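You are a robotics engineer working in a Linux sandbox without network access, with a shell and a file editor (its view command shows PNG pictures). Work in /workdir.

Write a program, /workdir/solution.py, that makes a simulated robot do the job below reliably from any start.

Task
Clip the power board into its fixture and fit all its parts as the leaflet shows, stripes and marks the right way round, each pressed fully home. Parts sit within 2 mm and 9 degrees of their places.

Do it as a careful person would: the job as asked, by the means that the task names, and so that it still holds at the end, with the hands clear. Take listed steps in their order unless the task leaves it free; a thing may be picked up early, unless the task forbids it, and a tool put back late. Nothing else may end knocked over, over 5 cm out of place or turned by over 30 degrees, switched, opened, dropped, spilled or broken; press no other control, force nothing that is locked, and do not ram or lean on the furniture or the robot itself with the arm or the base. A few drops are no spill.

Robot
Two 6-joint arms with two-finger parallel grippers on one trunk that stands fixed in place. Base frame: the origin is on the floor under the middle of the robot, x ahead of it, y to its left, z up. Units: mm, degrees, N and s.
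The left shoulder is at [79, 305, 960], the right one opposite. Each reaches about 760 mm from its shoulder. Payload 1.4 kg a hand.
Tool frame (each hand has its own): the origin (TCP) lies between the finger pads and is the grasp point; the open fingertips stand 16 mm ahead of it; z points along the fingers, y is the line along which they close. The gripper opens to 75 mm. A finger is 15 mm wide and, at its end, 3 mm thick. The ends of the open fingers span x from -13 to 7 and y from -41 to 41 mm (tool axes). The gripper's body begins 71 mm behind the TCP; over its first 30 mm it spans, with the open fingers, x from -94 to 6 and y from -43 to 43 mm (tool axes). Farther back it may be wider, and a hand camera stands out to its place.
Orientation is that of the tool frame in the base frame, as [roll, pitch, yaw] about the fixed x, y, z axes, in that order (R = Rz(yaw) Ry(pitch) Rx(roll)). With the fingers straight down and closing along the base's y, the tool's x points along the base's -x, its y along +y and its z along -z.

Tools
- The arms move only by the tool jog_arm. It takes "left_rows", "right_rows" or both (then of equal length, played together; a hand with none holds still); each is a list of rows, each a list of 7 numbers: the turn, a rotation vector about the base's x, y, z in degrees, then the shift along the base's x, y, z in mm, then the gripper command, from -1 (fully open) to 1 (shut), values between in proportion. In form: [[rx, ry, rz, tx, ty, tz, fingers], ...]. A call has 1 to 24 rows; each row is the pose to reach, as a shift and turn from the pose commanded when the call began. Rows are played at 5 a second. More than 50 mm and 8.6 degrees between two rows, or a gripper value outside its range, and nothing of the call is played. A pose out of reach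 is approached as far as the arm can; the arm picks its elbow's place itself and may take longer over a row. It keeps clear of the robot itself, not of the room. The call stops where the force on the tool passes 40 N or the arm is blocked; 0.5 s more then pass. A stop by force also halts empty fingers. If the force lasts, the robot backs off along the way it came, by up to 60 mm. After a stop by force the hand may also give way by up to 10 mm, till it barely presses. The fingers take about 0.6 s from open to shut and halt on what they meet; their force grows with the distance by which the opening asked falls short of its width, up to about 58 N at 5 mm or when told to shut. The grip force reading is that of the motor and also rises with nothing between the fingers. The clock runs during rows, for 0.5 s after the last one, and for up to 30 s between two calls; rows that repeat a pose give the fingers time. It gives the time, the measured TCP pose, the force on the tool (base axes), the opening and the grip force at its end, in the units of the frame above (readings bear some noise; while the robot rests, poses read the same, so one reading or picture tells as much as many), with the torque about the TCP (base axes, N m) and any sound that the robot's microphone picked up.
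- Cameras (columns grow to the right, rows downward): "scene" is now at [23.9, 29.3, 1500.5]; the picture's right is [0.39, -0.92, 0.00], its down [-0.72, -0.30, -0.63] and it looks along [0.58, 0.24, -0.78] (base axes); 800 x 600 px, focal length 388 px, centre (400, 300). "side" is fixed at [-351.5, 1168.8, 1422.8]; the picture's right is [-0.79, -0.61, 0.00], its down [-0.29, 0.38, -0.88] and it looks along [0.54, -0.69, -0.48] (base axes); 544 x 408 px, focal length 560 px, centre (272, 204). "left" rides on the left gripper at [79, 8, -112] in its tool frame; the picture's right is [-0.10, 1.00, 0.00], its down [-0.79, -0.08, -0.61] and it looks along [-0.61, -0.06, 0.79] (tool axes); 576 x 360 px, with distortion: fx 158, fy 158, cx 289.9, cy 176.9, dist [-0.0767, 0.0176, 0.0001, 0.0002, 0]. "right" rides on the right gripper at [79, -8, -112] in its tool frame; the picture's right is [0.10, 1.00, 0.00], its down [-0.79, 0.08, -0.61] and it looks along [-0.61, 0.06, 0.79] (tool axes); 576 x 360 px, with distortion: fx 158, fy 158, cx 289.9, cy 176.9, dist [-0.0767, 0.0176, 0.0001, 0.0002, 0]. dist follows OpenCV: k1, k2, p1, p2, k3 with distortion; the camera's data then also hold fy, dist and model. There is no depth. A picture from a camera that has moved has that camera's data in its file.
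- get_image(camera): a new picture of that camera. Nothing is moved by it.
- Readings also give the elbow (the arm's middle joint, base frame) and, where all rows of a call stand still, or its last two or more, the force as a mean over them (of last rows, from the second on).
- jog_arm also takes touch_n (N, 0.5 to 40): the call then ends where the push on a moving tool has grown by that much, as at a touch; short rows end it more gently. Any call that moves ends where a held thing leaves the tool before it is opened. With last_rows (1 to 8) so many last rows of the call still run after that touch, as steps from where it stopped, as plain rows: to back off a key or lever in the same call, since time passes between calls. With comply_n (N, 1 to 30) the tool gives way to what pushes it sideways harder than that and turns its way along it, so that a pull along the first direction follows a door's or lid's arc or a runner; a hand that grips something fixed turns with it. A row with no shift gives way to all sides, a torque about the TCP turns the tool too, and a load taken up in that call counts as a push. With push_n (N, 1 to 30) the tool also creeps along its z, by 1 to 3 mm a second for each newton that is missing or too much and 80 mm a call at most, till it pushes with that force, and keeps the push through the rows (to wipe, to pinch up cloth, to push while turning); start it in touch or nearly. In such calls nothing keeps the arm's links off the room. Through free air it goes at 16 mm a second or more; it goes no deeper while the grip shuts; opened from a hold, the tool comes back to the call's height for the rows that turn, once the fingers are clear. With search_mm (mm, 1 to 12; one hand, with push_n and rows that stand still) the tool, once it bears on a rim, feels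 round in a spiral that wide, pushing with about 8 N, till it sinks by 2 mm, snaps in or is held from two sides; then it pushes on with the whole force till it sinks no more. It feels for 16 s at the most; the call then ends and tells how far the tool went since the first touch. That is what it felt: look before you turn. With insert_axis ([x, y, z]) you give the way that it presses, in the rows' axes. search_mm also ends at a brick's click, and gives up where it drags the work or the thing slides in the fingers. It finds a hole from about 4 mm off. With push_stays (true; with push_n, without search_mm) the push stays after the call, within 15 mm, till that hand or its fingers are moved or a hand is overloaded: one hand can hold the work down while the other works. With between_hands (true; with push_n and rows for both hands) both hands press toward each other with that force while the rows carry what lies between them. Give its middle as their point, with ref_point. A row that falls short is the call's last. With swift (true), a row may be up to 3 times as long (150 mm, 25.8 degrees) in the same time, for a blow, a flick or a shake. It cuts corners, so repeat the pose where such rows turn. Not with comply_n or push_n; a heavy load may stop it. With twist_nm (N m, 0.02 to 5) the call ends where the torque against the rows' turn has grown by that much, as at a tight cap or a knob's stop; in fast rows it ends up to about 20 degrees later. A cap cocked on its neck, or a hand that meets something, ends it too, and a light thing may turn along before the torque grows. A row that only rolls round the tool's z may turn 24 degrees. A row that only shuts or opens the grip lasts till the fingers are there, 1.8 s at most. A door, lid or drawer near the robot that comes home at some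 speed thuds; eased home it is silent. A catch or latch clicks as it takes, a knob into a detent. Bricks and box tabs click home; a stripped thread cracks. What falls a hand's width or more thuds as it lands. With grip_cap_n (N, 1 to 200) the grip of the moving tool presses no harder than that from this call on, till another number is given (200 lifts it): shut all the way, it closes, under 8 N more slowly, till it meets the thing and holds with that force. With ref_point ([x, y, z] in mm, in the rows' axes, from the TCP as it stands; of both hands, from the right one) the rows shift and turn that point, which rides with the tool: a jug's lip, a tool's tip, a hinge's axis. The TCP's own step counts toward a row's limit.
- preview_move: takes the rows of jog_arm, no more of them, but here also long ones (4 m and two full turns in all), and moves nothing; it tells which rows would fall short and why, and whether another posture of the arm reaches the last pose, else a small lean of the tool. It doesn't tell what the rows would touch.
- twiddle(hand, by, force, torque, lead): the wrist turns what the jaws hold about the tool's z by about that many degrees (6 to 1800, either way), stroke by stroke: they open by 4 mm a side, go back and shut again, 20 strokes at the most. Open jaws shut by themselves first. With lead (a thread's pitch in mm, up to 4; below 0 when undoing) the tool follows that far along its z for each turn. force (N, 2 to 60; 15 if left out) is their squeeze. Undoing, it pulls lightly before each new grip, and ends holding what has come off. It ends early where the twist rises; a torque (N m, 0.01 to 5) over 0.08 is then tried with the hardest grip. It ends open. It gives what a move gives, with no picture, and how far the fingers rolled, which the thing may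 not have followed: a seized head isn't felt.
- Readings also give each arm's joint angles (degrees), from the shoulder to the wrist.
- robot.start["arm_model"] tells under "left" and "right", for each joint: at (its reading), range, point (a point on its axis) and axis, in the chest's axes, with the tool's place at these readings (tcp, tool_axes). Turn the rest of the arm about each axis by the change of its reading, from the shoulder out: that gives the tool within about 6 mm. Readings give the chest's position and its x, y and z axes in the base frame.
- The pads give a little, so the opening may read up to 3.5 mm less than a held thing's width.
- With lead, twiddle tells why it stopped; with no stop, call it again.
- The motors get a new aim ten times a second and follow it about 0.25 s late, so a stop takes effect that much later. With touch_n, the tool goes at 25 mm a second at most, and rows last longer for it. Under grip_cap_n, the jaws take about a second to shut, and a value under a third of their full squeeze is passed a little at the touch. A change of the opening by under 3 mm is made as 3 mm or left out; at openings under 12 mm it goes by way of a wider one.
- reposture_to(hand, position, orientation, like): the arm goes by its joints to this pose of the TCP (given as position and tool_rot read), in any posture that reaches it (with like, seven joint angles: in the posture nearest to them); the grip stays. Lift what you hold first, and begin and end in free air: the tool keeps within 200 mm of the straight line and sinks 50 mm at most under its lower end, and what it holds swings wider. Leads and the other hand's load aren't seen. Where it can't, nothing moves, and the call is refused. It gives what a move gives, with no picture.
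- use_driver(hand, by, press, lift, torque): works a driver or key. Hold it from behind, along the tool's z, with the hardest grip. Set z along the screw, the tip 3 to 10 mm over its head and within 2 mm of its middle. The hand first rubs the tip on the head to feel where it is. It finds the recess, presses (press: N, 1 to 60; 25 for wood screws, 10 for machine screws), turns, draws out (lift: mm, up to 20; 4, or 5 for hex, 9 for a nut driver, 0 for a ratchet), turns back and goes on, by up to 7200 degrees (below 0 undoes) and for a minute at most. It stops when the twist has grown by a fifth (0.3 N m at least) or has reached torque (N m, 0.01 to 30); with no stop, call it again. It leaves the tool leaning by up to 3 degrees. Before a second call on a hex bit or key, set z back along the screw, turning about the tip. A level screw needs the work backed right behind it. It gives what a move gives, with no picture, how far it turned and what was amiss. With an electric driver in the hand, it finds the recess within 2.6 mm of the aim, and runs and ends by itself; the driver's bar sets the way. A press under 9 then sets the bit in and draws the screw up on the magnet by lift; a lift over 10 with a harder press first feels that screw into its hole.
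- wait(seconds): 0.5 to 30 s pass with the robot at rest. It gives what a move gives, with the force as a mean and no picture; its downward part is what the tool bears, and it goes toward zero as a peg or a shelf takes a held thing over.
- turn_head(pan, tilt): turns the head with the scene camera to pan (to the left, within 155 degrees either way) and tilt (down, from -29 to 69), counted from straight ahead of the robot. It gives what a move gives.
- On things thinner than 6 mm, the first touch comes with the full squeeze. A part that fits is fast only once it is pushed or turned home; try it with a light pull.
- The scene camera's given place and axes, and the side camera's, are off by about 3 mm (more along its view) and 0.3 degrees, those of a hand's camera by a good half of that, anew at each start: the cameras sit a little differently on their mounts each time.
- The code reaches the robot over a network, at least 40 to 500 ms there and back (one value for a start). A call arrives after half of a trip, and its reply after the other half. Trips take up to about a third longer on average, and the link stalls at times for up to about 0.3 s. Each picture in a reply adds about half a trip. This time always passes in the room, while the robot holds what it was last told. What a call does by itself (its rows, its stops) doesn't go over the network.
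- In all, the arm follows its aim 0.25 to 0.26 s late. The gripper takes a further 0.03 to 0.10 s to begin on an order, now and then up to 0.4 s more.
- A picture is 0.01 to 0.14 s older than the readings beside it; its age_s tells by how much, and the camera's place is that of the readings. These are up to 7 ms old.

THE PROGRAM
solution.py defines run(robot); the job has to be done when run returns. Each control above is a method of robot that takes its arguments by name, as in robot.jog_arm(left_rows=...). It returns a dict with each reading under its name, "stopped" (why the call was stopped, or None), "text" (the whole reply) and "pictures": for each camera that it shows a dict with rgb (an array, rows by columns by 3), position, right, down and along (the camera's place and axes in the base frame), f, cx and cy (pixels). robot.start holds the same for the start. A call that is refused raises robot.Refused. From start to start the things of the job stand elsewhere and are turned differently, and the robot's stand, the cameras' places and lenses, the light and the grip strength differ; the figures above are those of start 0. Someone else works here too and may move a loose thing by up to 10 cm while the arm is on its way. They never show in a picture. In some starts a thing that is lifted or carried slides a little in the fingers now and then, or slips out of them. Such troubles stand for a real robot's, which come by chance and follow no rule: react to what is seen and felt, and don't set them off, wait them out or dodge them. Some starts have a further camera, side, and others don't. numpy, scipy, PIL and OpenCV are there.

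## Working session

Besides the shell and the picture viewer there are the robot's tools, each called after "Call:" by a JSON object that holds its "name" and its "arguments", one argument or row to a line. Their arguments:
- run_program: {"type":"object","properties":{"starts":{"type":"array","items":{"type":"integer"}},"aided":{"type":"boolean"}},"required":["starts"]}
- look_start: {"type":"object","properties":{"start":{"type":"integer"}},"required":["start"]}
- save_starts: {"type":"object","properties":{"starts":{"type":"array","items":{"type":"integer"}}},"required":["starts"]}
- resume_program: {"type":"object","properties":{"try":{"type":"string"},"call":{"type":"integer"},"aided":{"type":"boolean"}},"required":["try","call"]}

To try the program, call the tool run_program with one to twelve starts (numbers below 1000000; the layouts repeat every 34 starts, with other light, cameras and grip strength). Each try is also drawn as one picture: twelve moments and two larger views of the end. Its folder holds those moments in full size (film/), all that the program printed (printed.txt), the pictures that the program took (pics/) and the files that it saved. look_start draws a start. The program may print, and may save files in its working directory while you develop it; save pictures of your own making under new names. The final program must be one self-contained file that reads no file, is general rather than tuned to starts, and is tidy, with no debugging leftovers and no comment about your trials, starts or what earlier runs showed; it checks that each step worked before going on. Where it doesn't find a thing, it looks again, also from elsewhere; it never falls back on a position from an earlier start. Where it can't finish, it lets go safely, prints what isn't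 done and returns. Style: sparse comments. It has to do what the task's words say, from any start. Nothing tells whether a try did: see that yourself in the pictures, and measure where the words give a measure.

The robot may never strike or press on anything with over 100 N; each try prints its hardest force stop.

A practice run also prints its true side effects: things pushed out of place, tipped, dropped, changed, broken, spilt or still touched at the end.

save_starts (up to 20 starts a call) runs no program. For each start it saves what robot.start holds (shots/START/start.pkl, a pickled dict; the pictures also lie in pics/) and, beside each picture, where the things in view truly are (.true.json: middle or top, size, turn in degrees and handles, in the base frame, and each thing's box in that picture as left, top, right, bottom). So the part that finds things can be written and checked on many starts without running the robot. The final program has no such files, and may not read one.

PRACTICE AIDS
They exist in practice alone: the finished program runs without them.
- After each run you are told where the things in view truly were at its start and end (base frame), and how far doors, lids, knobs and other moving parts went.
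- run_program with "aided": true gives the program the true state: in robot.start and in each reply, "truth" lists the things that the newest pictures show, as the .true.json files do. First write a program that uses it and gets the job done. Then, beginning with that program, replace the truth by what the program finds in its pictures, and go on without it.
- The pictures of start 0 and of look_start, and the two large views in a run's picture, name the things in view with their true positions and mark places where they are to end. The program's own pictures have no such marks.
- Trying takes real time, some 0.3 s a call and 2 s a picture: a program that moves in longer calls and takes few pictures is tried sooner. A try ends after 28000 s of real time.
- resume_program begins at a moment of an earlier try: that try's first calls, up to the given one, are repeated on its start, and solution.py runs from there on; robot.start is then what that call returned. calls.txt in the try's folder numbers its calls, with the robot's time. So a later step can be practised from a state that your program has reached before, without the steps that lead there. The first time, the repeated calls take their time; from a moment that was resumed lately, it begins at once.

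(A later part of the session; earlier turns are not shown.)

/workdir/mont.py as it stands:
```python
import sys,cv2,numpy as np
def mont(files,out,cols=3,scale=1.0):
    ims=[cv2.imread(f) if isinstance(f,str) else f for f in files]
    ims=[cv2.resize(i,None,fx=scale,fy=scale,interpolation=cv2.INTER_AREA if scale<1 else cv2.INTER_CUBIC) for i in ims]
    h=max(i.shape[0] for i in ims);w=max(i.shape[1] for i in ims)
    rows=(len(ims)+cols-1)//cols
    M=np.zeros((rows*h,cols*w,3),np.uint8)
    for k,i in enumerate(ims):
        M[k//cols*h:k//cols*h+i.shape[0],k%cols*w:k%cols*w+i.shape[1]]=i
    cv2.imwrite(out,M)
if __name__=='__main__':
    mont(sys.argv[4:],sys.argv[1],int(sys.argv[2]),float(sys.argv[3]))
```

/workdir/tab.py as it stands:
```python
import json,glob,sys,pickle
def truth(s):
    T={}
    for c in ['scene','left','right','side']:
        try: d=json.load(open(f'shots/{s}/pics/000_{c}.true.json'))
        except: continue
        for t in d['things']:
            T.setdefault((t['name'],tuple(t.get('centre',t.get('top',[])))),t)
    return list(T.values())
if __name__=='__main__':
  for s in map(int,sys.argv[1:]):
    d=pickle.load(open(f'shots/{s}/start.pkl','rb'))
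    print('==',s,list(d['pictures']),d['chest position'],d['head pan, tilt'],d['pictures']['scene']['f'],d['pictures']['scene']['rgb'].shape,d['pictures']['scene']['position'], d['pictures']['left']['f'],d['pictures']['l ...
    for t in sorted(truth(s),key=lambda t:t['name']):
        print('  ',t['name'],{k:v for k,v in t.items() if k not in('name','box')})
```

View /workdir/v/a.png

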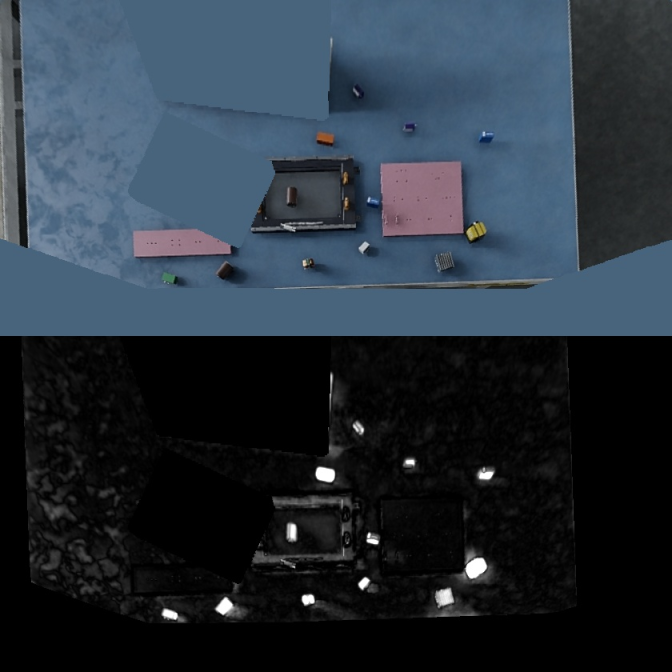

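```bash
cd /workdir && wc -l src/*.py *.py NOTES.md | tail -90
```

```text
   195 src/a_geometry.py
   424 src/b_models.py
   377 src/c_vision.py
   273 src/d_robot.py
   123 src/e_grasps.py
   288 src/f_cell.py
   270 src/g_find.py
   137 src/h_plan.py
   268 src/i_work.py
   207 src/j_job.py
     4 build.py
    15 cr.py
    11 crop.py
    52 dev.py
    26 ds.py
    97 e1.py
     8 ed.py
    22 ev.py
    17 evs.py
   109 exp.py
    10 fits.py
     9 geo.py
    45 kin.py
    11 lg.py
  2562 lib.py
    12 mont.py
     7 off.py
    36 ortho.py
    20 ov.py
     3 rot.py
    11 sm.py
    11 solution.py
    29 t1.py
    28 t10.py
    15 t11.py
     8 t12.py
    19 t13.py
    19 t14.py
    16 t15.py
     8 t16.py
     8 t17.py
    13 t18.py
     3 t19.py
     8 t2.py
    11 t20.py
    35 t21.py
    14 t22.py
     7 t23.py
     9 t24.py
     8 t25.py
    12 t26.py
    13 t27.py
    27 t28.py
     9 t3.py
    24 t30.py
    21 t31.py
    11 t32.py
     8 t33.py
    16 t34.py
    25 t4.py
    11 t40.py
    23 t41.py
     3 t42.py
    38 t43.py
    12 t44.py
    11 t45.py
     5 t46.py
    12 t47.py
    13 t48.py
    17 t49.py
     9 t5.py
    25 t50.py
    10 t51.py
    11 t52.py
     9 t53.py
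    10 t54.py
    17 t6.py
    27 t7.py
    20 t8.py
    24 t9.py
    15 tab.py
    31 tn.py
    36 tune.py
    41 vz.py
    28 vz2.py
    34 NOTES.md
  6576 total
```

```bash
cd /workdir && cat ds.py ev.py evs.py vz2.py; ls runs | tail -30; df -h . | tail -1
```

```text
from vz2 import *
from tab import truth
def bench(R):
    st=sorted(glob.glob(R+'/state*'),key=lambda f:int(f.split('state')[-1][:-4]))[-1];return offline(st[5:-4])
def cases(runs='038'):
    for R in sorted(glob.glob(f'runs/{runs}*')):
        s=int(R.split('start')[-1]);b=bench(R);tr={}
        T0=[dict(t,name=NAME.get(t['name'],t['name'])) for t in truth(s)];T0=[t for t in T0 if t['name'] in KINDS]
        for f in sorted(glob.glob(R+'/fit*.pkl')):
            d=pickle.load(open(f,'rb'))
            if 'place' not in d: continue
            now=[dict(t,name=NAME.get(t['name'],t['name'])) for t in d['true']];now=[t for t in now if t['name'] in KINDS]
            t=min(now,key=lambda t:norm(t['centre'][:2]-d['place'][:2]),default=None)
            if t and norm(t['centre'][:2]-d['place'][:2])>34: t=None
            yield R[5:],int(f.split('fit')[-1][:-4]),b,d,t,T0
if __name__=='__main__':
    by={}
    for R,n,b,d,t,T0 in cases():
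        by.setdefault(R,(T0,[]))[1].append(d['place'][:2])
    ims=[]
    for R,(T0,pl) in by.items():
        print(R,len(T0),[(t['name'],t['centre'],int(norm(np.array(pl)-t['centre'][:2],axis=1).min())) for t in T0 if norm(np.array(pl)-t['centre'][:2],axis=1).min()>17])
    for R,n,b,d,t,T0 in cases():
        if not t and d['k']==0:
            i=crop(rec(R,n)[0],d['place'],40,110);cv2.putText(i,f'{R[9:]}:{n}',(2,12),0,.4,(0,255,255),1);ims.append(i)
    mont(ims,'v/a.png',10,1)
from ds import *
from multiprocessing import Pool
cv2.setNumThreads(1)
def one(R):
    out=[]
    for R,n,b,d,t,T0 in cases(R):
        if ONLY and (R,n) not in ONLY: continue
        if R!=Rx(R): continue
        P=rec(R,n)[0];got={};b.identified=lambda place,found,likely:got.update(found=found,likely=likely);t0=time.process_time()
        name,g=b.classify(P,d['place']);e=g[0][1] if g else None
        r=dict(R=R,n=n,true=t,name=name,likely=got['likely'],all={k:(v[0][0],v[0][1].gain,v[0][1].match,v[0][1].presence) for k,v in got['found'].items()},cpu=time.process_time()-t0,off=t and norm(t['centre'][:2]-d['place'][:2]))
        if e: r.update(T=e.T,Ts=[x[1].T for x in g],bel=b.belongs(P,e),im=show(e.last,110) if e.last else None)
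        out.append(r)
    return out
ONLY=None;Rx=lambda R:R
if __name__=='__main__':
    Rs=sorted(f[5:] for f in glob.glob(f'runs/{sys.argv[1]}*'))
    import ds;_c=ds.cases
    def cases(R):
        return (c for c in _c(R) if c[0]==R)
    with Pool(2) as p: res=sum(p.map(one,Rs,1),[])
    pickle.dump(res,open('ev.pkl','wb'))
from ds import *
res=pickle.load(open('ev.pkl','rb'));print(len(res),'cpu',np.mean([r['cpu'] for r in res]));ims=[];good={}
def right(T,t):
    y=(deg(heading(T))-t['yaw']+180)%360-180;ti=deg(math.acos(T[2,2].clip(-1,1)))-t['tilt']
    if t['name']=='fuse': return abs((y+90)%180-90)<15
    if t['name']=='choke': y=(y+90)%180-90
    return 'capac' in t['name'] or abs(y)<15 and abs(ti)<15
for r in res:
    t=r['true'];a=r['all'].get(r['name']);acc=a and not r['bel'] and a[2]>.4 and a[3]>.45 and a[1]>30
    if t and r['off']>22 and not acc: continue
    tag='' if not t and not acc else 'FALSE' if not t else 'KIND' if t['name']!=r['name'] else 'REJ' if not acc else '' if right(r['T'],t) else 'pose' if any(right(T,t) for T in r['Ts']) else 'POSE'
    if t and not tag: good.setdefault(t['name'],[]).append(a[1:])
    if tag:
        print(r['R'][9:],r['n'],tag,t and t['name'][:8],r.get('bel') and 'bel' or '',*[f"{k[:7]} {v[0]:.0f} {v[1]:.0f} {v[2]:.2f} {v[3]:.2f} |".replace('0.','.') for k,v in sorted(r['all'].items(),key=lambda i:-i[1][0])[:2 if tag=='KIND' else 1]],(int(r['likely'][t['name']]),int(max(r['likely'].values()))) if tag=='KIND' else '')
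        if r.get('im') is not None and tag!='pose': i=r['im'].copy();cv2.putText(i,f"{r['R'][9:]}:{r['n']}",(2,12),0,.4,(0,255,255),1);ims.append(i)
for k,v in good.items(): print(k[:8],len(v),np.percentile(v,(0,10,50),axis=0).T.round(2).tolist())
mont(ims[:40],'v/a.png',5,1)
from exp import *
from mont import mont
import glob
_L={}
def rec(run,n):
    R=glob.glob(f'/workdir/runs/{run}*')[0];d=pickle.load(open(f'{R}/fit{n:03d}.pkl','rb'));rgb=cv2.imread(f"{R}/{d['file']}")[...,::-1]
    key=(R,d['hand'])
    if key not in _L: _L[key]=Lens(dict(f=d['f'],cx=d['centre'][0]+.5,cy=d['centre'][1]+.5,dist=d['dist'],rgb=rgb))
    _L[key].softness=d['soft']
    return Picture(_L[key],rgb,d['camera'],[(gripper(h,round(g),h!=d['hand']),T) for h,g,T in d['tools']]+[(KINDS[n].model,T) for n,T in d['others']]),d
def crop(P,c,r=45,size=240,gam=.65):
    u,v=P.project(np.array(c,float));u=int(u);v=int(v)
    i=np.pad(P.rgb,((r,r),(r,r),(0,0)))[v:v+2*r,u:u+2*r]
    return cv2.resize((255*(i[::-1,::-1,::-1]/255)**gam).astype(np.uint8),(size,size),interpolation=cv2.INTER_CUBIC)
class Dummy:
    start={'t':0};Refused=Exception
def offline(name,cls=None):
    b=load(Dummy(),name,cls);b.log=print;return b
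def multi(model,T,Ps,cov=None,n=3):
    for it in range(n):
        c=spread(4,8,pose(None,model.middle)) if cov is None or it else cov
        for P in Ps:
            e=fit(P,model,T,c+spread(.5,.3),(1.5,.8,0,0) if not it else (.7,0,0))
            if e.match>.3: T,c=e.T,e.cov
    return T
def shows(model,T,Ps,size=200,cov=None):
    es=[fit(P,model,T,cov if cov is not None else spread(1,1),(0,0)) for P in Ps];print([round(float(e.match),2) for e in es])
    return [show(e.last,size) for e in es if e.last]
022_start17
023_start17
024_start17
025_start17
026_start17
027_start17
028_start17
029_start17
030_start17
031_start17
032_start17
033_start17
034_start17
035_start17
036_start0
036_start17
036_start22
036_start7
037_start7
038_start13
038_start15
038_start18
038_start2
038_start23
038_start24
038_start25
038_start26
038_start3
038_start4
038_start9
/dev/vda        252G  3.0G   79G   4% /
```

```bash
cd /workdir && sed -i "s|R=glob.glob(f'/workdir/runs/{run}\*')\[0\]|R=min(glob.glob(f'/workdir/runs/{run}*'),key=len)|" vz2.py && cat src/a_geometry.py src/c_vision.py
```

```text
"""Clips the power board into its fixture and fits its parts as the leaflet shows."""
import itertools
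import math
from dataclasses import dataclass, field, replace
from functools import cached_property, lru_cache, partial

import cv2
import numpy as np
from scipy.linalg import block_diag
from scipy.spatial import ConvexHull
from scipy.spatial.transform import Rotation

cv2.setNumThreads(1)

TABLE = 740.0
SIDE = {"left": 1, "right": -1}
OTHER = {"left": "right", "right": "left"}
UP = np.array([0.0, 0.0, 1.0])
rad, deg, norm = np.radians, np.degrees, np.linalg.norm


# ---------------------------------------------------------------- geometry

def about(axis, a):
    R, i, j = np.zeros(np.shape(a) + (3, 3)), (axis + 1) % 3, (axis + 2) % 3
    R[..., axis, axis], R[..., i, i], R[..., j, i] = 1, np.cos(a), np.sin(a)
    R[..., j, j], R[..., i, j] = R[..., i, i], -R[..., j, i]
    return R


rx, ry, rz = (partial(about, axis) for axis in range(3))


def pose(R=None, p=(0, 0, 0)):
    T = np.zeros(np.broadcast_shapes(np.shape(R)[:-2], np.shape(p)[:-1]) + (4, 4))
    T[..., :3, :3], T[..., :3, 3], T[..., 3, 3] = np.eye(3) if R is None else R, p, 1
    return T


def inv(T):
    R = np.swapaxes(T[..., :3, :3], -1, -2)
    return pose(R, -(R @ T[..., :3, 3:])[..., 0])


def apply(T, P):
    """Points under one pose, or under each of many."""
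    P = np.asarray(P, float)
    return P @ np.swapaxes(T[..., :3, :3], -1, -2) + (T[..., None, :3, 3] if T.ndim > 2 and P.ndim > 1 else T[..., :3, 3])


def shifted(T, d):
    return pose(T[..., :3, :3], T[..., :3, 3] + d)


def turned(T, R, centre):
    """A pose turned about a point."""
    return pose(R, centre - R @ centre) @ T


def rotvec(R):
    return cv2.Rodrigues(np.ascontiguousarray(R, float))[0].ravel()


def rotation(v):
    return cv2.Rodrigues(np.ascontiguousarray(v, float))[0]


def twist(v):
    return pose(rotation(v[3:]), v[:3])


def untwist(T):
    return np.r_[T[:3, 3], Rotation.from_matrix(T[:3, :3]).as_rotvec()]


def skew(p):
    return np.array([[0, -p[2], p[1]], [p[2], 0, -p[0]], [-p[1], p[0], 0]])


def adjoint(T):
    R = T[:3, :3]
    return np.block([[R, skew(T[:3, 3]) @ R], [np.zeros((3, 3)), R]])


def carried(cov, frame):
    return adjoint(frame) @ cov @ adjoint(frame).T


def spread(shift, turn, frame=np.eye(4)):
    """Covariance of a pose, from deviations (mm, degrees) in a frame that is given in the pose's own."""
    return carried(np.diag(np.r_[np.broadcast_to(shift, 3), rad(np.broadcast_to(turn, 3))] ** 2), frame)


def unit(v):
    return np.asarray(v, float) / np.maximum(norm(v, axis=-1, keepdims=True), 1e-9)


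def angle(A, B):
    return deg(np.arccos(np.clip(((A[..., :3, :3] * B[..., :3, :3]).sum((-1, -2)) - 1) / 2, -1, 1)))


def heading(T):
    return math.atan2(T[1, 0], T[0, 0])


def aim(yaw, lean, roll=0.0):
    """Tool orientation: its camera looks toward yaw, and the fingers lean that way from straight down."""
    return rz(rad(yaw)) @ rx(rad(roll)) @ ry(rad(180 - lean))


# ---------------------------------------------------------------- arm

LIMITS = rad([[-148, 173], [-88, 118], [28, 175], [-88, 88], [-88, 88], [-118, 118]])
UPPER, FORE, BEND = 264.0, math.hypot(245, 60), math.atan2(60, 245)
FLANGE = np.array([44, 0, 166.3])
LINK_MASSES = 1.2, 1.0, 0.45, 0.4, 0.6
LINK_CENTRES = (0, 0, 132), (-50, 0, 120), (0, 0, 55), (0, 0, 35), (-40, 0, -85)
GIVE = rad([0, 0.06, 0.03, 0.4, 0.3, 0.3])
BACKLASH = rad([0.19, 0.06, 0.02, 0.02, 0.05, 0.07])
FRICTION = rad([0.24, 0.84, 0.33, 0.25, 0.33, 0.3])
STIFFNESS = np.array([80.0, 80, 80, 10, 10, 10])


def links(hand, q):
    """Frames at the shoulder, the elbow, the wrist's two joints and the TCP."""
    s, q = SIDE[hand], np.moveaxis(q, -1, 0)
    R = rz(-s * q[0])
    shoulder = pose(R @ ry(q[1]), [60, s * 300, 960] + R @ [20, 0, 0])
    elbow = shoulder @ pose(ry(q[2]), [0, 0, UPPER])
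    wrist = elbow @ pose(ry(q[3]), [-60, 0, 245])
    swivel = wrist @ pose(rx(-s * q[4]), [0, 0, 74])
    R = rz(-s * q[5])
    return shoulder, elbow, wrist, swivel, swivel @ pose(R, R @ FLANGE)


def forward(hand, q):
    return links(hand, q)[-1]


def inverse(hand, T):
    """Joint angles for tool poses; out of reach, the elbow comes out beyond its limit."""
    s, R = SIDE[hand], T[..., :3, :3]
    x, y, z = np.moveaxis(T[..., :3, 3] - R @ FLANGE - (60, s * 300, 960), -1, 0)
    turn = np.arctan2(y, x)
    M = rz(-turn) @ R
    pitch = np.arctan2(M[..., 0, 2], M[..., 2, 2]) % (2 * math.pi)
    r, z = np.hypot(x, y) - 20 - 74 * np.sin(pitch), z - 74 * np.cos(pitch)
    c = np.clip((r * r + z * z - UPPER ** 2 - FORE ** 2) / (2 * UPPER * FORE), -1, 1)
    bend = np.arccos(c)
    lift = np.arctan2(r, z) - np.arctan2(FORE * np.sin(bend), UPPER + FORE * c)
    return np.stack([-s * turn, lift, bend + BEND, pitch - lift - bend - BEND,
                     s * np.arcsin(np.clip(M[..., 1, 2], -1, 1)), -s * np.arctan2(M[..., 1, 0], M[..., 1, 1])], -1)


def berth(hand, q):
    """Room between a hand and the space round the trunk that the robot keeps it out of."""
    balls = np.array([(x, y, -78, 35) for x in (-81, -6) for y in (-30, 30)] + [(-44, 0, -150, 36), (40, 0, -122, 30), (88, 0, -124, 22)])
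    beyond = np.abs(apply(forward(hand, q), balls[:, :3]) - (0, 0, 842)) - (166, 445, 38)
    return (norm(np.maximum(beyond, 0), axis=-1) - balls[:, 3]).min(-1)


def slack(hand, q):
    """Degrees, roughly, to the nearest joint limit or the trunk."""
    return np.minimum(deg(np.minimum(q - LIMITS[:, 0], LIMITS[:, 1] - q).min(-1)), berth(hand, q) / 2 + 2)


def limbs(hand, q):
    """Middles of balls, about 50 mm in radius, that fill an arm from its upper half on; the last two are the hand."""
    frames = links(hand, q)
    spots = ([(0, 0, 110), (0, 0, 190)], [(0, 0, 0), (-55, 0, 60), (-60, 0, 120), (-60, 0, 180)], [(0, 0, 0)], [(0, 0, 0)],
             [(-44, 0, -90), (0, 0, -10)])
    return np.concatenate([apply(T, P) for T, P in zip(frames, spots)], -2)


def axes(hand, frames):
    """Direction of each joint's axis, and a point on it."""
    s, (shoulder, elbow, wrist, swivel, tool) = SIDE[hand], frames
    ways = [(0, 0, -s), shoulder[:3, 1], elbow[:3, 1], wrist[:3, 1], -s * swivel[:3, 0], -s * tool[:3, 2]]
    return np.array(ways), np.array([(60, s * 300, 960)] + [T[:3, 3] for T in (shoulder, elbow, wrist, swivel, swivel)])


def sag(hand, q):
    """How far the arm's weight bends each joint beyond its reading."""
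    frames = links(hand, q)
    ways, points = axes(hand, frames)
    centres = np.array([apply(T, c) for T, c in zip(frames, LINK_CENTRES)])
    moments = np.cross(centres - points[:, None], -9.81e-3 * UP) * (np.arange(1, 6) >= np.arange(6)[:, None])[..., None]
    return GIVE * np.einsum("jk,jlk,l->j", ways, moments, LINK_MASSES)


def mount(hand):
    """The hand camera in the tool frame."""
    s = SIDE[hand]
    along, right = unit([-0.6088, -0.0598 * s, 0.791]), unit([-0.0598 * s, 0.6088, 0])
    return pose(np.stack([right, np.cross(along, right), along], 1), [78.6, 7.4 * s, -112])


# ---------------------------------------------------------------- seeing: draw a model, compare it with a picture

def blur(img, sigma):
    return cv2.GaussianBlur(img, (0, 0), sigma).reshape(img.shape)


def grow(mask, n):
    return cv2.dilate(mask.astype(np.uint8), cv2.getStructuringElement(cv2.MORPH_ELLIPSE, (2 * n + 1,) * 2)) > 0


def fill_in(img, known, sigma=1.5):
    """Spreads the known pixels of a picture over the rest."""
    w = known.astype(np.float32)[..., None]
    total, weight = 1e-6 * (img * w).sum((0, 1)) / max(w.sum(), 1), 1e-6
    for s, share in ((sigma, 1.0), (3 * sigma, 0.003)):
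        total, weight = total + share * blur(img * w, s), weight + share * blur(w, s)
    return np.where(w > 0, img, total / weight).astype(np.float32)


class Lens:
    def __init__(self, data):
        self.f, self.centre = data["f"], np.array([data["cx"], data["cy"]]) - 0.5
        self.dist = list(data.get("dist", [0.0] * 5))
        self.height, self.width = data["rgb"].shape[:2]
        self.softness = 1.0
        grid = np.stack(np.meshgrid(np.arange(-1, self.width + 1), np.arange(-1, self.height + 1)), -1).astype(float)
        xy = (grid - self.centre) / self.f
        for _ in range(25 if any(self.dist) else 0):
            xy += 0.7 * (grid - self.pixels(xy)) / self.f
        self.slopes = xy.astype(np.float32)

    def pixels(self, xy):
        k1, k2, p1, p2 = self.dist[:4]
        x, y = xy[..., 0], xy[..., 1]
        r2 = x * x + y * y
        scale = 1 + r2 * (k1 + k2 * r2) + 2 * (p1 * y + p2 * x)
        return np.stack([x * scale + p2 * r2, y * scale + p1 * r2], -1) * self.f + self.centre

    def project(self, P):
        return self.pixels(np.clip(P[..., :2] / np.maximum(P[..., 2:], 1.0), -4, 4))

    def rays(self, box, fine=1):
        u0, v0, u1, v1 = box
        xy = self.slopes[v0:v1 + 2, u0:u1 + 2]
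        if fine > 1:
            xy = cv2.resize(xy, None, fx=fine, fy=fine, interpolation=cv2.INTER_LINEAR)
        xy = xy[fine:-fine, fine:-fine]
        return np.dstack([xy, np.ones(xy.shape[:2], np.float32)])

    def window(self, T, solid, pad):
        """The pixels that a solid may cover, with its frame T given in the camera's."""
        P = apply(T, solid.corners)
        if P[:, 2].max() < 5:
            return 0, 0, 0, 0
        if solid.half.max() > 15:
            P = (P[:, None, None] + (P[None, :, None] - P[:, None, None]) * np.linspace(0, 0.5, 5)[:, None]).reshape(-1, 3)
        uv = self.project(P)
        size = (self.width, self.height)
        lo, hi = np.clip(np.floor(uv.min(0)) - pad, 0, size), np.clip(np.ceil(uv.max(0)) + pad + 1, 0, size)
        return int(lo[0]), int(lo[1]), int(hi[0]), int(hi[1])


@dataclass
class Picture:
    lens: Lens
    rgb: np.ndarray
    camera: np.ndarray
    others: list = field(default_factory=list)

    def project(self, P):
        return self.lens.project(apply(inv(self.camera), P))

    def ray(self, u, v):
        at = np.full((1, 1, 2), (u + 1, v + 1), np.float32)
        return self.camera[:3, :3] @ [*cv2.remap(self.lens.slopes, at, None, cv2.INTER_LINEAR, borderMode=cv2.BORDER_REPLICATE)[0, 0], 1]

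    def on_plane(self, uv, point, normal):
        d, eye = self.ray(*uv), self.camera[:3, 3]
        return eye + d * ((point - eye) @ normal) / (d @ normal)


def cast(lens, model, T, box, fine=1):
    """Depth, paint and normal for each ray in a window; T is the model's frame in the camera's."""
    eye = inv(T)[:3, 3].astype(np.float32)
    rays = lens.rays(box, fine) @ T[:3, :3].astype(np.float32)
    D = np.ascontiguousarray(np.moveaxis(rays, 2, 0))
    D[np.abs(D) < 1e-6] = 1e-6
    depth = np.full(D.shape[1:], np.inf, np.float32)
    which = np.zeros(D.shape[1:], np.int16)
    for k, solid in enumerate(model.solids):
        u0, v0, u1, v1 = lens.window(T, solid, 1) if depth.size > 6000 else box
        cut = np.s_[max(v0 - box[1], 0) * fine:max(v1 - box[1], 0) * fine, max(u0 - box[0], 0) * fine:max(u1 - box[0], 0) * fine]
        d, o, half = D[(slice(None),) + cut], (eye - solid.centre).astype(np.float32), solid.half.astype(np.float32)
        enter, leave = np.float32(1), depth[cut]
        for plane in solid.planes.astype(np.float32):
            toward = np.tensordot(plane[:3], d, 1)
            t = -(plane[:3] @ eye + plane[3]) / toward
            enter, leave = np.where(toward < 0, np.maximum(enter, t), enter), np.where(toward > 0, np.minimum(leave, t), leave)
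        for a in range(3) if solid.axis is None else (solid.axis,):
            mid, reach = -o[a] / d[a], half[a] / np.abs(d[a])
            enter, leave = np.maximum(enter, mid - reach), np.minimum(leave, mid + reach)
        if solid.axis is not None:
            a, b = (solid.axis + 1) % 3, (solid.axis + 2) % 3
            dd = d[a] * d[a] + d[b] * d[b]
            mid = -(o[a] * d[a] + o[b] * d[b]) / dd
            reach = np.sqrt(np.maximum(half[a] ** 2 * dd - (o[a] * d[b] - o[b] * d[a]) ** 2, 0)) / dd
            enter, leave = np.maximum(enter, mid - reach), np.minimum(leave, mid + reach)
        hit = enter < leave
        depth[cut][hit], which[cut][hit] = enter[hit], k
    return depth, which, rays, eye


class Drawing:
    """A model as a camera would see it, split into layers of one paint and one direction each."""

    def __init__(self, lens, model, T, box, fine=2):
        depth, which, rays, eye = cast(lens, model, T, box, fine)
        h, w = depth.shape[0] // fine, depth.shape[1] // fine
        v, u = np.nonzero(np.isfinite(depth))
        k, t = which[v, u], depth[v, u]
        P = eye + rays[v, u] * t[:, None]
        centres, halves, axes, paints = (np.array([getattr(s, n) for s in model.solids], float)[k]
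                                         for n in ("centre", "half", "axis", "paint"))
        rel = P - centres
        face = np.argmax(np.abs(rel) - halves, 1)
        N = np.eye(3)[face] * np.sign(rel)
        along = np.arange(3) == axes[:, None]
        curved = along.any(1) & (((np.abs(rel) - halves) * along).sum(1) < -0.01)
        N[curved] = (rel / halves * ~along)[curved]
        for n, solid in enumerate(model.solids):
            if len(solid.planes):
                N[k == n] = solid.planes[np.argmax(P[k == n] @ solid.planes[:, :3].T + solid.planes[:, 3], 1), :3]
        paints = paints.astype(int)
        if model.marks:
            model.marks(P, N, paints)
        cell = (v // fine) * w + u // fine
        cells, groups, shares = np.repeat(cell, 3), (6 * paints[:, None] + 2 * np.arange(3) + (N < 0)).ravel(), (N * N).ravel()
        used = shares > 1e-3
        cells, groups, shares = cells[used], groups[used], shares[used]
        if model.ink is not None:
            top = (paints == PAINT["resist"]) & (N[:, 2] > 0.9)
            col, row = (P[top, 0] + 100) / INK_STEP, (65 - P[top, 1]) / INK_STEP
            ink = model.ink[np.clip(row.astype(int), 0, model.ink.shape[0] - 1), np.clip(col.astype(int), 0, model.ink.shape[1] - 1)]
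            cells, groups, shares = np.r_[cells, cell[top]], np.r_[groups, np.full(len(ink), 6 * PAINT["ink"] + 4)], np.r_[shares, ink]
        present = np.bincount(groups, minlength=1) > 0
        self.groups = np.flatnonzero(present)
        n = max(len(self.groups), 1)
        layers = np.bincount(cells * n + (np.cumsum(present) - 1)[groups], shares, h * w * n) / fine ** 2
        self.layers = layers.reshape(h, w, n).astype(np.float32)
        count = np.bincount(cell, minlength=h * w).reshape(h, w)
        self.cover = (count / fine ** 2).astype(np.float32)
        self.depth = (np.bincount(cell, t, h * w).reshape(h, w) / np.maximum(count, 1)).astype(np.float32)

    def colours(self, up, ground):
        """Expected colour of each layer, lit from above (up, in the model's frame); bare alloy mirrors the ground."""
        facing = up[self.groups % 6 // 2] * (1 - 2 * (self.groups % 2))
        mirror = (0.8 * (self.groups // 6 == PAINT["alloy"]) * np.clip(1 - 1.5 * facing, 0, 1))[:, None]
        return (COLOURS[self.groups // 6] * (0.68 + 0.32 * facing)[:, None] * (1 - mirror) + 0.85 * mirror * ground).astype(np.float32)


def nearest(picture, box):
    """Depth of the other things in a window."""
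    u0, v0, u1, v1 = box
    depth = np.full((v1 - v0, u1 - u0), np.inf, np.float32)
    for model, T in picture.others:
        T = inv(picture.camera) @ T
        a0, b0, a1, b1 = picture.lens.window(T, model.box, 1)
        a0, b0, a1, b1 = max(a0, u0), max(b0, v0), min(a1, u1), min(b1, v1)
        if a0 < a1 and b0 < b1:
            cut = np.s_[b0 - v0:b1 - v0, a0 - u0:a1 - u0]
            depth[cut] = np.minimum(depth[cut], cast(picture.lens, model, T, (a0, b0, a1, b1))[0])
    return depth


def band(img, weight, scale, wide):
    """What is left of a picture between a fine and a wide blur, from the pixels that count."""
    def mean(s):
        return blur(img * weight, s) / (blur(weight, s) + 1e-4)
    return (mean(scale) if scale > 0.3 else img) - mean(wide)


HUES = (1.6 * np.eye(3) - 0.3).astype(np.float32)


def slope(img, axis):
    return cv2.Sobel(img, -1, 1 - axis, axis, ksize=1, scale=0.5).reshape(img.shape)


class Comparison:
    """A drawing laid over a picture, with its colours adapted to the light."""

    def __init__(self, picture, model, T, scale, fine=2):
        self.lens, self.T = picture.lens, inv(picture.camera) @ T
        self.box = u0, v0, u1, v1 = self.lens.window(self.T, model.box, int(6 + 4 * scale))
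        self.count, self.cut = 0, np.s_[v0:v1, u0:u1]
        if u1 - u0 < 8 or v1 - v0 < 8:
            return
        drawing = Drawing(self.lens, model, self.T, self.box, fine)
        inside = drawing.cover > 0
        if inside.sum() < 10:
            return
        self.seen = seen = picture.rgb[self.cut].astype(np.float32)
        depth = fill_in(drawing.depth[..., None], inside)[..., 0]
        free = ~grow(nearest(picture, self.box) < np.where(inside, depth, np.inf), 1 + int(scale > 1))
        soft = self.lens.softness
        ground = fill_in(seen, free & ~grow(inside, int(round(1 + soft + 1.5 * scale))), 1.5 + scale)
        layers, cover = blur(drawing.layers, soft), blur(drawing.cover, soft)[..., None]
        behind = ground * (1 - cover)
        region = free & (cover[..., 0] > 0.02)
        self.visible = (free & inside).sum() / inside.sum()
        if region.sum() < 10:
            return
        A, b, usual = layers[region], (seen - behind)[region], drawing.colours(T[2, :3], ground[region].mean(0))
        guess = A @ usual
        usual *= np.clip((guess * b).sum() / (guess * guess).sum(), 0.5, 1.7)
        tie = (25 / LEEWAY[drawing.groups // 6]) ** 2 + (0.02 + 0.7 * scale ** 2) * (A * A).sum(0)
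        self.tints = np.linalg.solve(A.T @ A + np.diag(tie), A.T @ b + tie[:, None] * usual).astype(np.float32)
        self.drawn = behind + layers @ self.tints
        self.expected = behind + layers @ usual
        self.free, self.region, self.ground, self.groups = free, region, ground, drawing.groups

        weight, wide = free.astype(np.float32)[..., None], 2.2 + 2 * scale
        self.target, source = band(seen @ HUES, weight, scale, wide), band(self.drawn @ HUES, weight, scale, wide)
        own = layers @ self.tints
        gx, gy = (band((slope(own, k) - ground * slope(cover, k)) @ HUES, weight, scale, wide) for k in (0, 1))
        strength = (gx * gx + gy * gy).sum(2)
        use = grow(inside, int(2 + scale)) & ~grow(~free, 1)
        use[:2], use[-2:], use[:, :2], use[:, -2:] = False, False, False, False
        self.use, self.weight, self.wide = use, weight, wide
        self.trust = use * (1 - np.minimum((layers @ GLITTER[drawing.groups // 6]) ** 2, 0.87))
        if scale > 1.5:
            use = use & (np.add(*np.indices(use.shape)) % 2 == 0) & (np.arange(u1 - u0) % int(scale) == 0)
        if use.sum() > 3000:
            use = use & (strength > np.partition(strength[use], -3000)[-3000])
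        v, u = np.nonzero(use)
        self.count = len(u)
        self.points = apply(inv(self.T), self.lens.rays(self.box)[v, u] * depth[v, u, None])
        self.source, self.slope = source[v, u], np.stack([gx[v, u], gy[v, u]], -1)
        self.whole, self.shares = source, self.trust[v, u]

    def sample(self, T):
        uv = (self.lens.project(apply(T, self.points)) - self.box[:2]).astype(np.float32)
        return cv2.remap(self.target, uv[None, :, 0], uv[None, :, 1], cv2.INTER_CUBIC, borderMode=cv2.BORDER_REPLICATE)[0]

    def refine(self, prior, information, rounds=5):
        """Moves the model to fit; prior is its expected frame in the camera's."""
        T = self.T
        base = self.lens.project(apply(T, self.points))
        steps = np.r_[[0.05] * 3, [0.001] * 3]
        flow = np.stack([self.lens.project(apply(T @ twist(d), self.points)) - base for d in np.diag(steps)], -1) / steps
        J = np.einsum("ncu,nup->ncp", self.slope, flow)
        contrast = (self.slope ** 2).sum((1, 2))
        level = 0.5 * np.percentile(contrast, 80) + 4
        for _ in range(rounds):
            r = self.sample(T) - self.source
            miss = (r * r).sum(1)
            w = self.shares / (contrast + level) / (1 + miss / (2.5 * np.median(miss) + 0.3 * contrast + 10))
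            w *= min(1.0, 600 / len(w)) ** 0.5 / 0.6
            Jw = (J * w[:, None, None]).reshape(-1, 6)
            H = Jw.T @ J.reshape(-1, 6)
            step = -np.linalg.solve(H + information, Jw.T @ r.ravel() + information @ untwist(inv(prior) @ T))
            T = T @ twist(step)
        return T, H

    def verdict(self):
        """How well the edges match, how much they explain, and how much better than bare ground the colours do."""
        seen, drawn, expected = (band(img @ HUES, self.weight, 0.7, self.wide) for img in (self.seen, self.drawn, self.expected))
        ab, aa, bb = (((a * b).sum(2) * self.trust).sum() for a, b in ((seen, drawn), (seen, seen), (drawn, drawn)))
        self.gains = self.trust * sum((2 * squash(seen) * squash(img) - squash(img) ** 2).sum(2) for img in (drawn, expected)) / 2
        seen, expected, ground = (shades(blur(img, 1)) for img in (self.seen, self.expected, self.ground))
        miss, *bare = ((((a - b) ** 2).sum(2) * self.trust)[self.region].sum() for a, b in ((seen, expected), (seen, ground), (expected, ground)))
        return ab / math.sqrt(aa * bb + 1e-6), self.gains.sum(), 1 - (miss + 1) / (max(bare) + 1)


@dataclass
class Estimate:
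    T: np.ndarray
    cov: np.ndarray
    match: float = 0.0
    gain: float = 0.0
    presence: float = 0.0
    last: Comparison = None


def fit(picture, model, T, cov, scales=(1.5, 0.7, 0, 0), start=None):
    """The pose of a model that best explains a picture, given a pose T that is known with covariance cov."""
    information, prior = np.linalg.inv(cov), inv(picture.camera) @ T
    result = Estimate(T if start is None else start, cov)
    for scale in scales:
        comparison = Comparison(picture, model, result.T, scale, 1 if scale > 1 else 2)
        if comparison.count < 12:
            return Estimate(T, cov)
        found, H = comparison.refine(prior, information)
        result = Estimate(picture.camera @ found, np.linalg.inv(H + information))
    return Estimate(result.T, result.cov, *comparison.verdict(), comparison)


def squash(img):
    return img / np.sqrt((img * img).sum(2, keepdims=True) + 150)


def shades(rgb):
    """Two channels of hue, which light and shadow leave alone, and a weak one of brightness."""
    r, g, b = np.moveaxis(np.asarray(rgb, np.float32), -1, 0)
    total = np.maximum(r + g + b, 0) + 45
    return np.stack([230 * (r - g) / total, 135 * (r + g - 2 * b) / total, 32 * np.log(total)], -1)


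class Search:
    """Tries many poses of a thing around one place in a picture."""

    def __init__(self, picture, place, size, reach, normal=UP):
        self.picture, self.lens, self.normal = picture, picture.lens, normal
        centre = apply(inv(picture.camera), place)
        self.box = u0, v0, u1, v1 = self.lens.window(pose(None, centre), Solid("black", *[size + reach] * 2, min(size / 3, 15)), 6)
        self.usable = min(u1 - u0, v1 - v0) > 16
        if not self.usable:
            return
        per_mm = self.lens.f / centre[2]
        self.scale = np.clip(min(0.05 * size, 4) * per_mm, 0.4, 4)
        self.reach = int(reach * per_mm) + 1
        seen = picture.rgb[v0:v1, u0:u1].astype(np.float32)
        free = ~grow(nearest(picture, self.box) < centre[2] + size / 2, 1)
        self.ground = np.median(seen[free] if free.any() else seen.reshape(-1, 3), 0)
        self.light = np.clip(self.ground.sum() / 280, 0.6, 1.2)
        free = free.astype(np.float32)[..., None]
        self.wide = 2.2 + 2 * self.scale
        self.pad = int(size * per_mm)
        pad = ((self.pad,) * 2,) * 2
        self.target = np.pad(squash(band(shades(seen), free, self.scale, self.wide)) * free, pad + ((0, 0),))
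        self.free = np.pad(free[..., 0], pad)

    def score(self, model, T):
        """How much of the picture the model explains near T, and the pose shifted along the plane to where it does."""
        C = inv(self.picture.camera) @ T
        box = u0, v0, u1, v1 = self.lens.window(C, model.box, int(self.wide))
        corner, size = np.array([u0 - self.box[0], v0 - self.box[1]]) + self.pad, np.array([u1 - u0, v1 - v0])
        lo, hi = np.maximum(corner - self.reach, 0), np.minimum(corner + size + self.reach, self.free.shape[::-1])
        cut = np.s_[lo[1]:hi[1], lo[0]:hi[0]]
        if size.min() < 6 or (hi - lo < size).any():
            return -1e9, T
        drawing = Drawing(self.lens, model, C, box, 1)
        if not len(drawing.groups):
            return -1e9, T
        drawn = drawing.layers @ drawing.colours(T[2, :3], self.ground / self.light) * self.light + (1 - drawing.cover[..., None]) * self.ground
        drawn = shades(blur(drawn, self.lens.softness))
        template = squash(blur(drawn, self.scale) - blur(drawn, self.wide))
        template *= grow(drawing.cover > 0, 2)[..., None]
        gain = 2 * cv2.matchTemplate(self.target[cut], template, cv2.TM_CCORR)
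        gain -= 0.8 * cv2.matchTemplate(self.free[cut], (template * template).sum(2), cv2.TM_CCORR)
        _, best, _, spot = cv2.minMaxLoc(gain)
        middle = apply(T, model.middle)
        uv = self.picture.project(middle) + spot + lo - corner
        return best, shifted(T, self.picture.on_plane(uv, middle, self.normal) - middle)

    def climb(self, model, gain, T, axes):
        """Turns a pose about some of the world's axes as long as that helps."""
        for step in rad((12, 12, 6)):
            for axis in axes:
                tries = [self.score(model, turned(T, about(axis, a), apply(T, model.middle))) for a in (-step, step)]
                gain, T = max([(gain, T)] + tries, key=lambda g: g[0])
        return gain, T

    def best(self, model, poses, keep, least=0):
        """The best poses that differ from each other."""
        found = []
        for gain, T in sorted((self.score(model, T) for T in poses) if self.usable else [], key=lambda g: -g[0]):
            if gain > least and len(found) < keep and all(angle(T, other) > 35 for _, other in found):
                found.append((gain, T))
        return found


def lying(rests, place, level, step=20):
    """Poses of a thing at rest on a level."""
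    return [pose(rz(yaw), [*place[:2], level]) @ rest for rest in rests for yaw in rad(np.arange(0, 360, step))]
```

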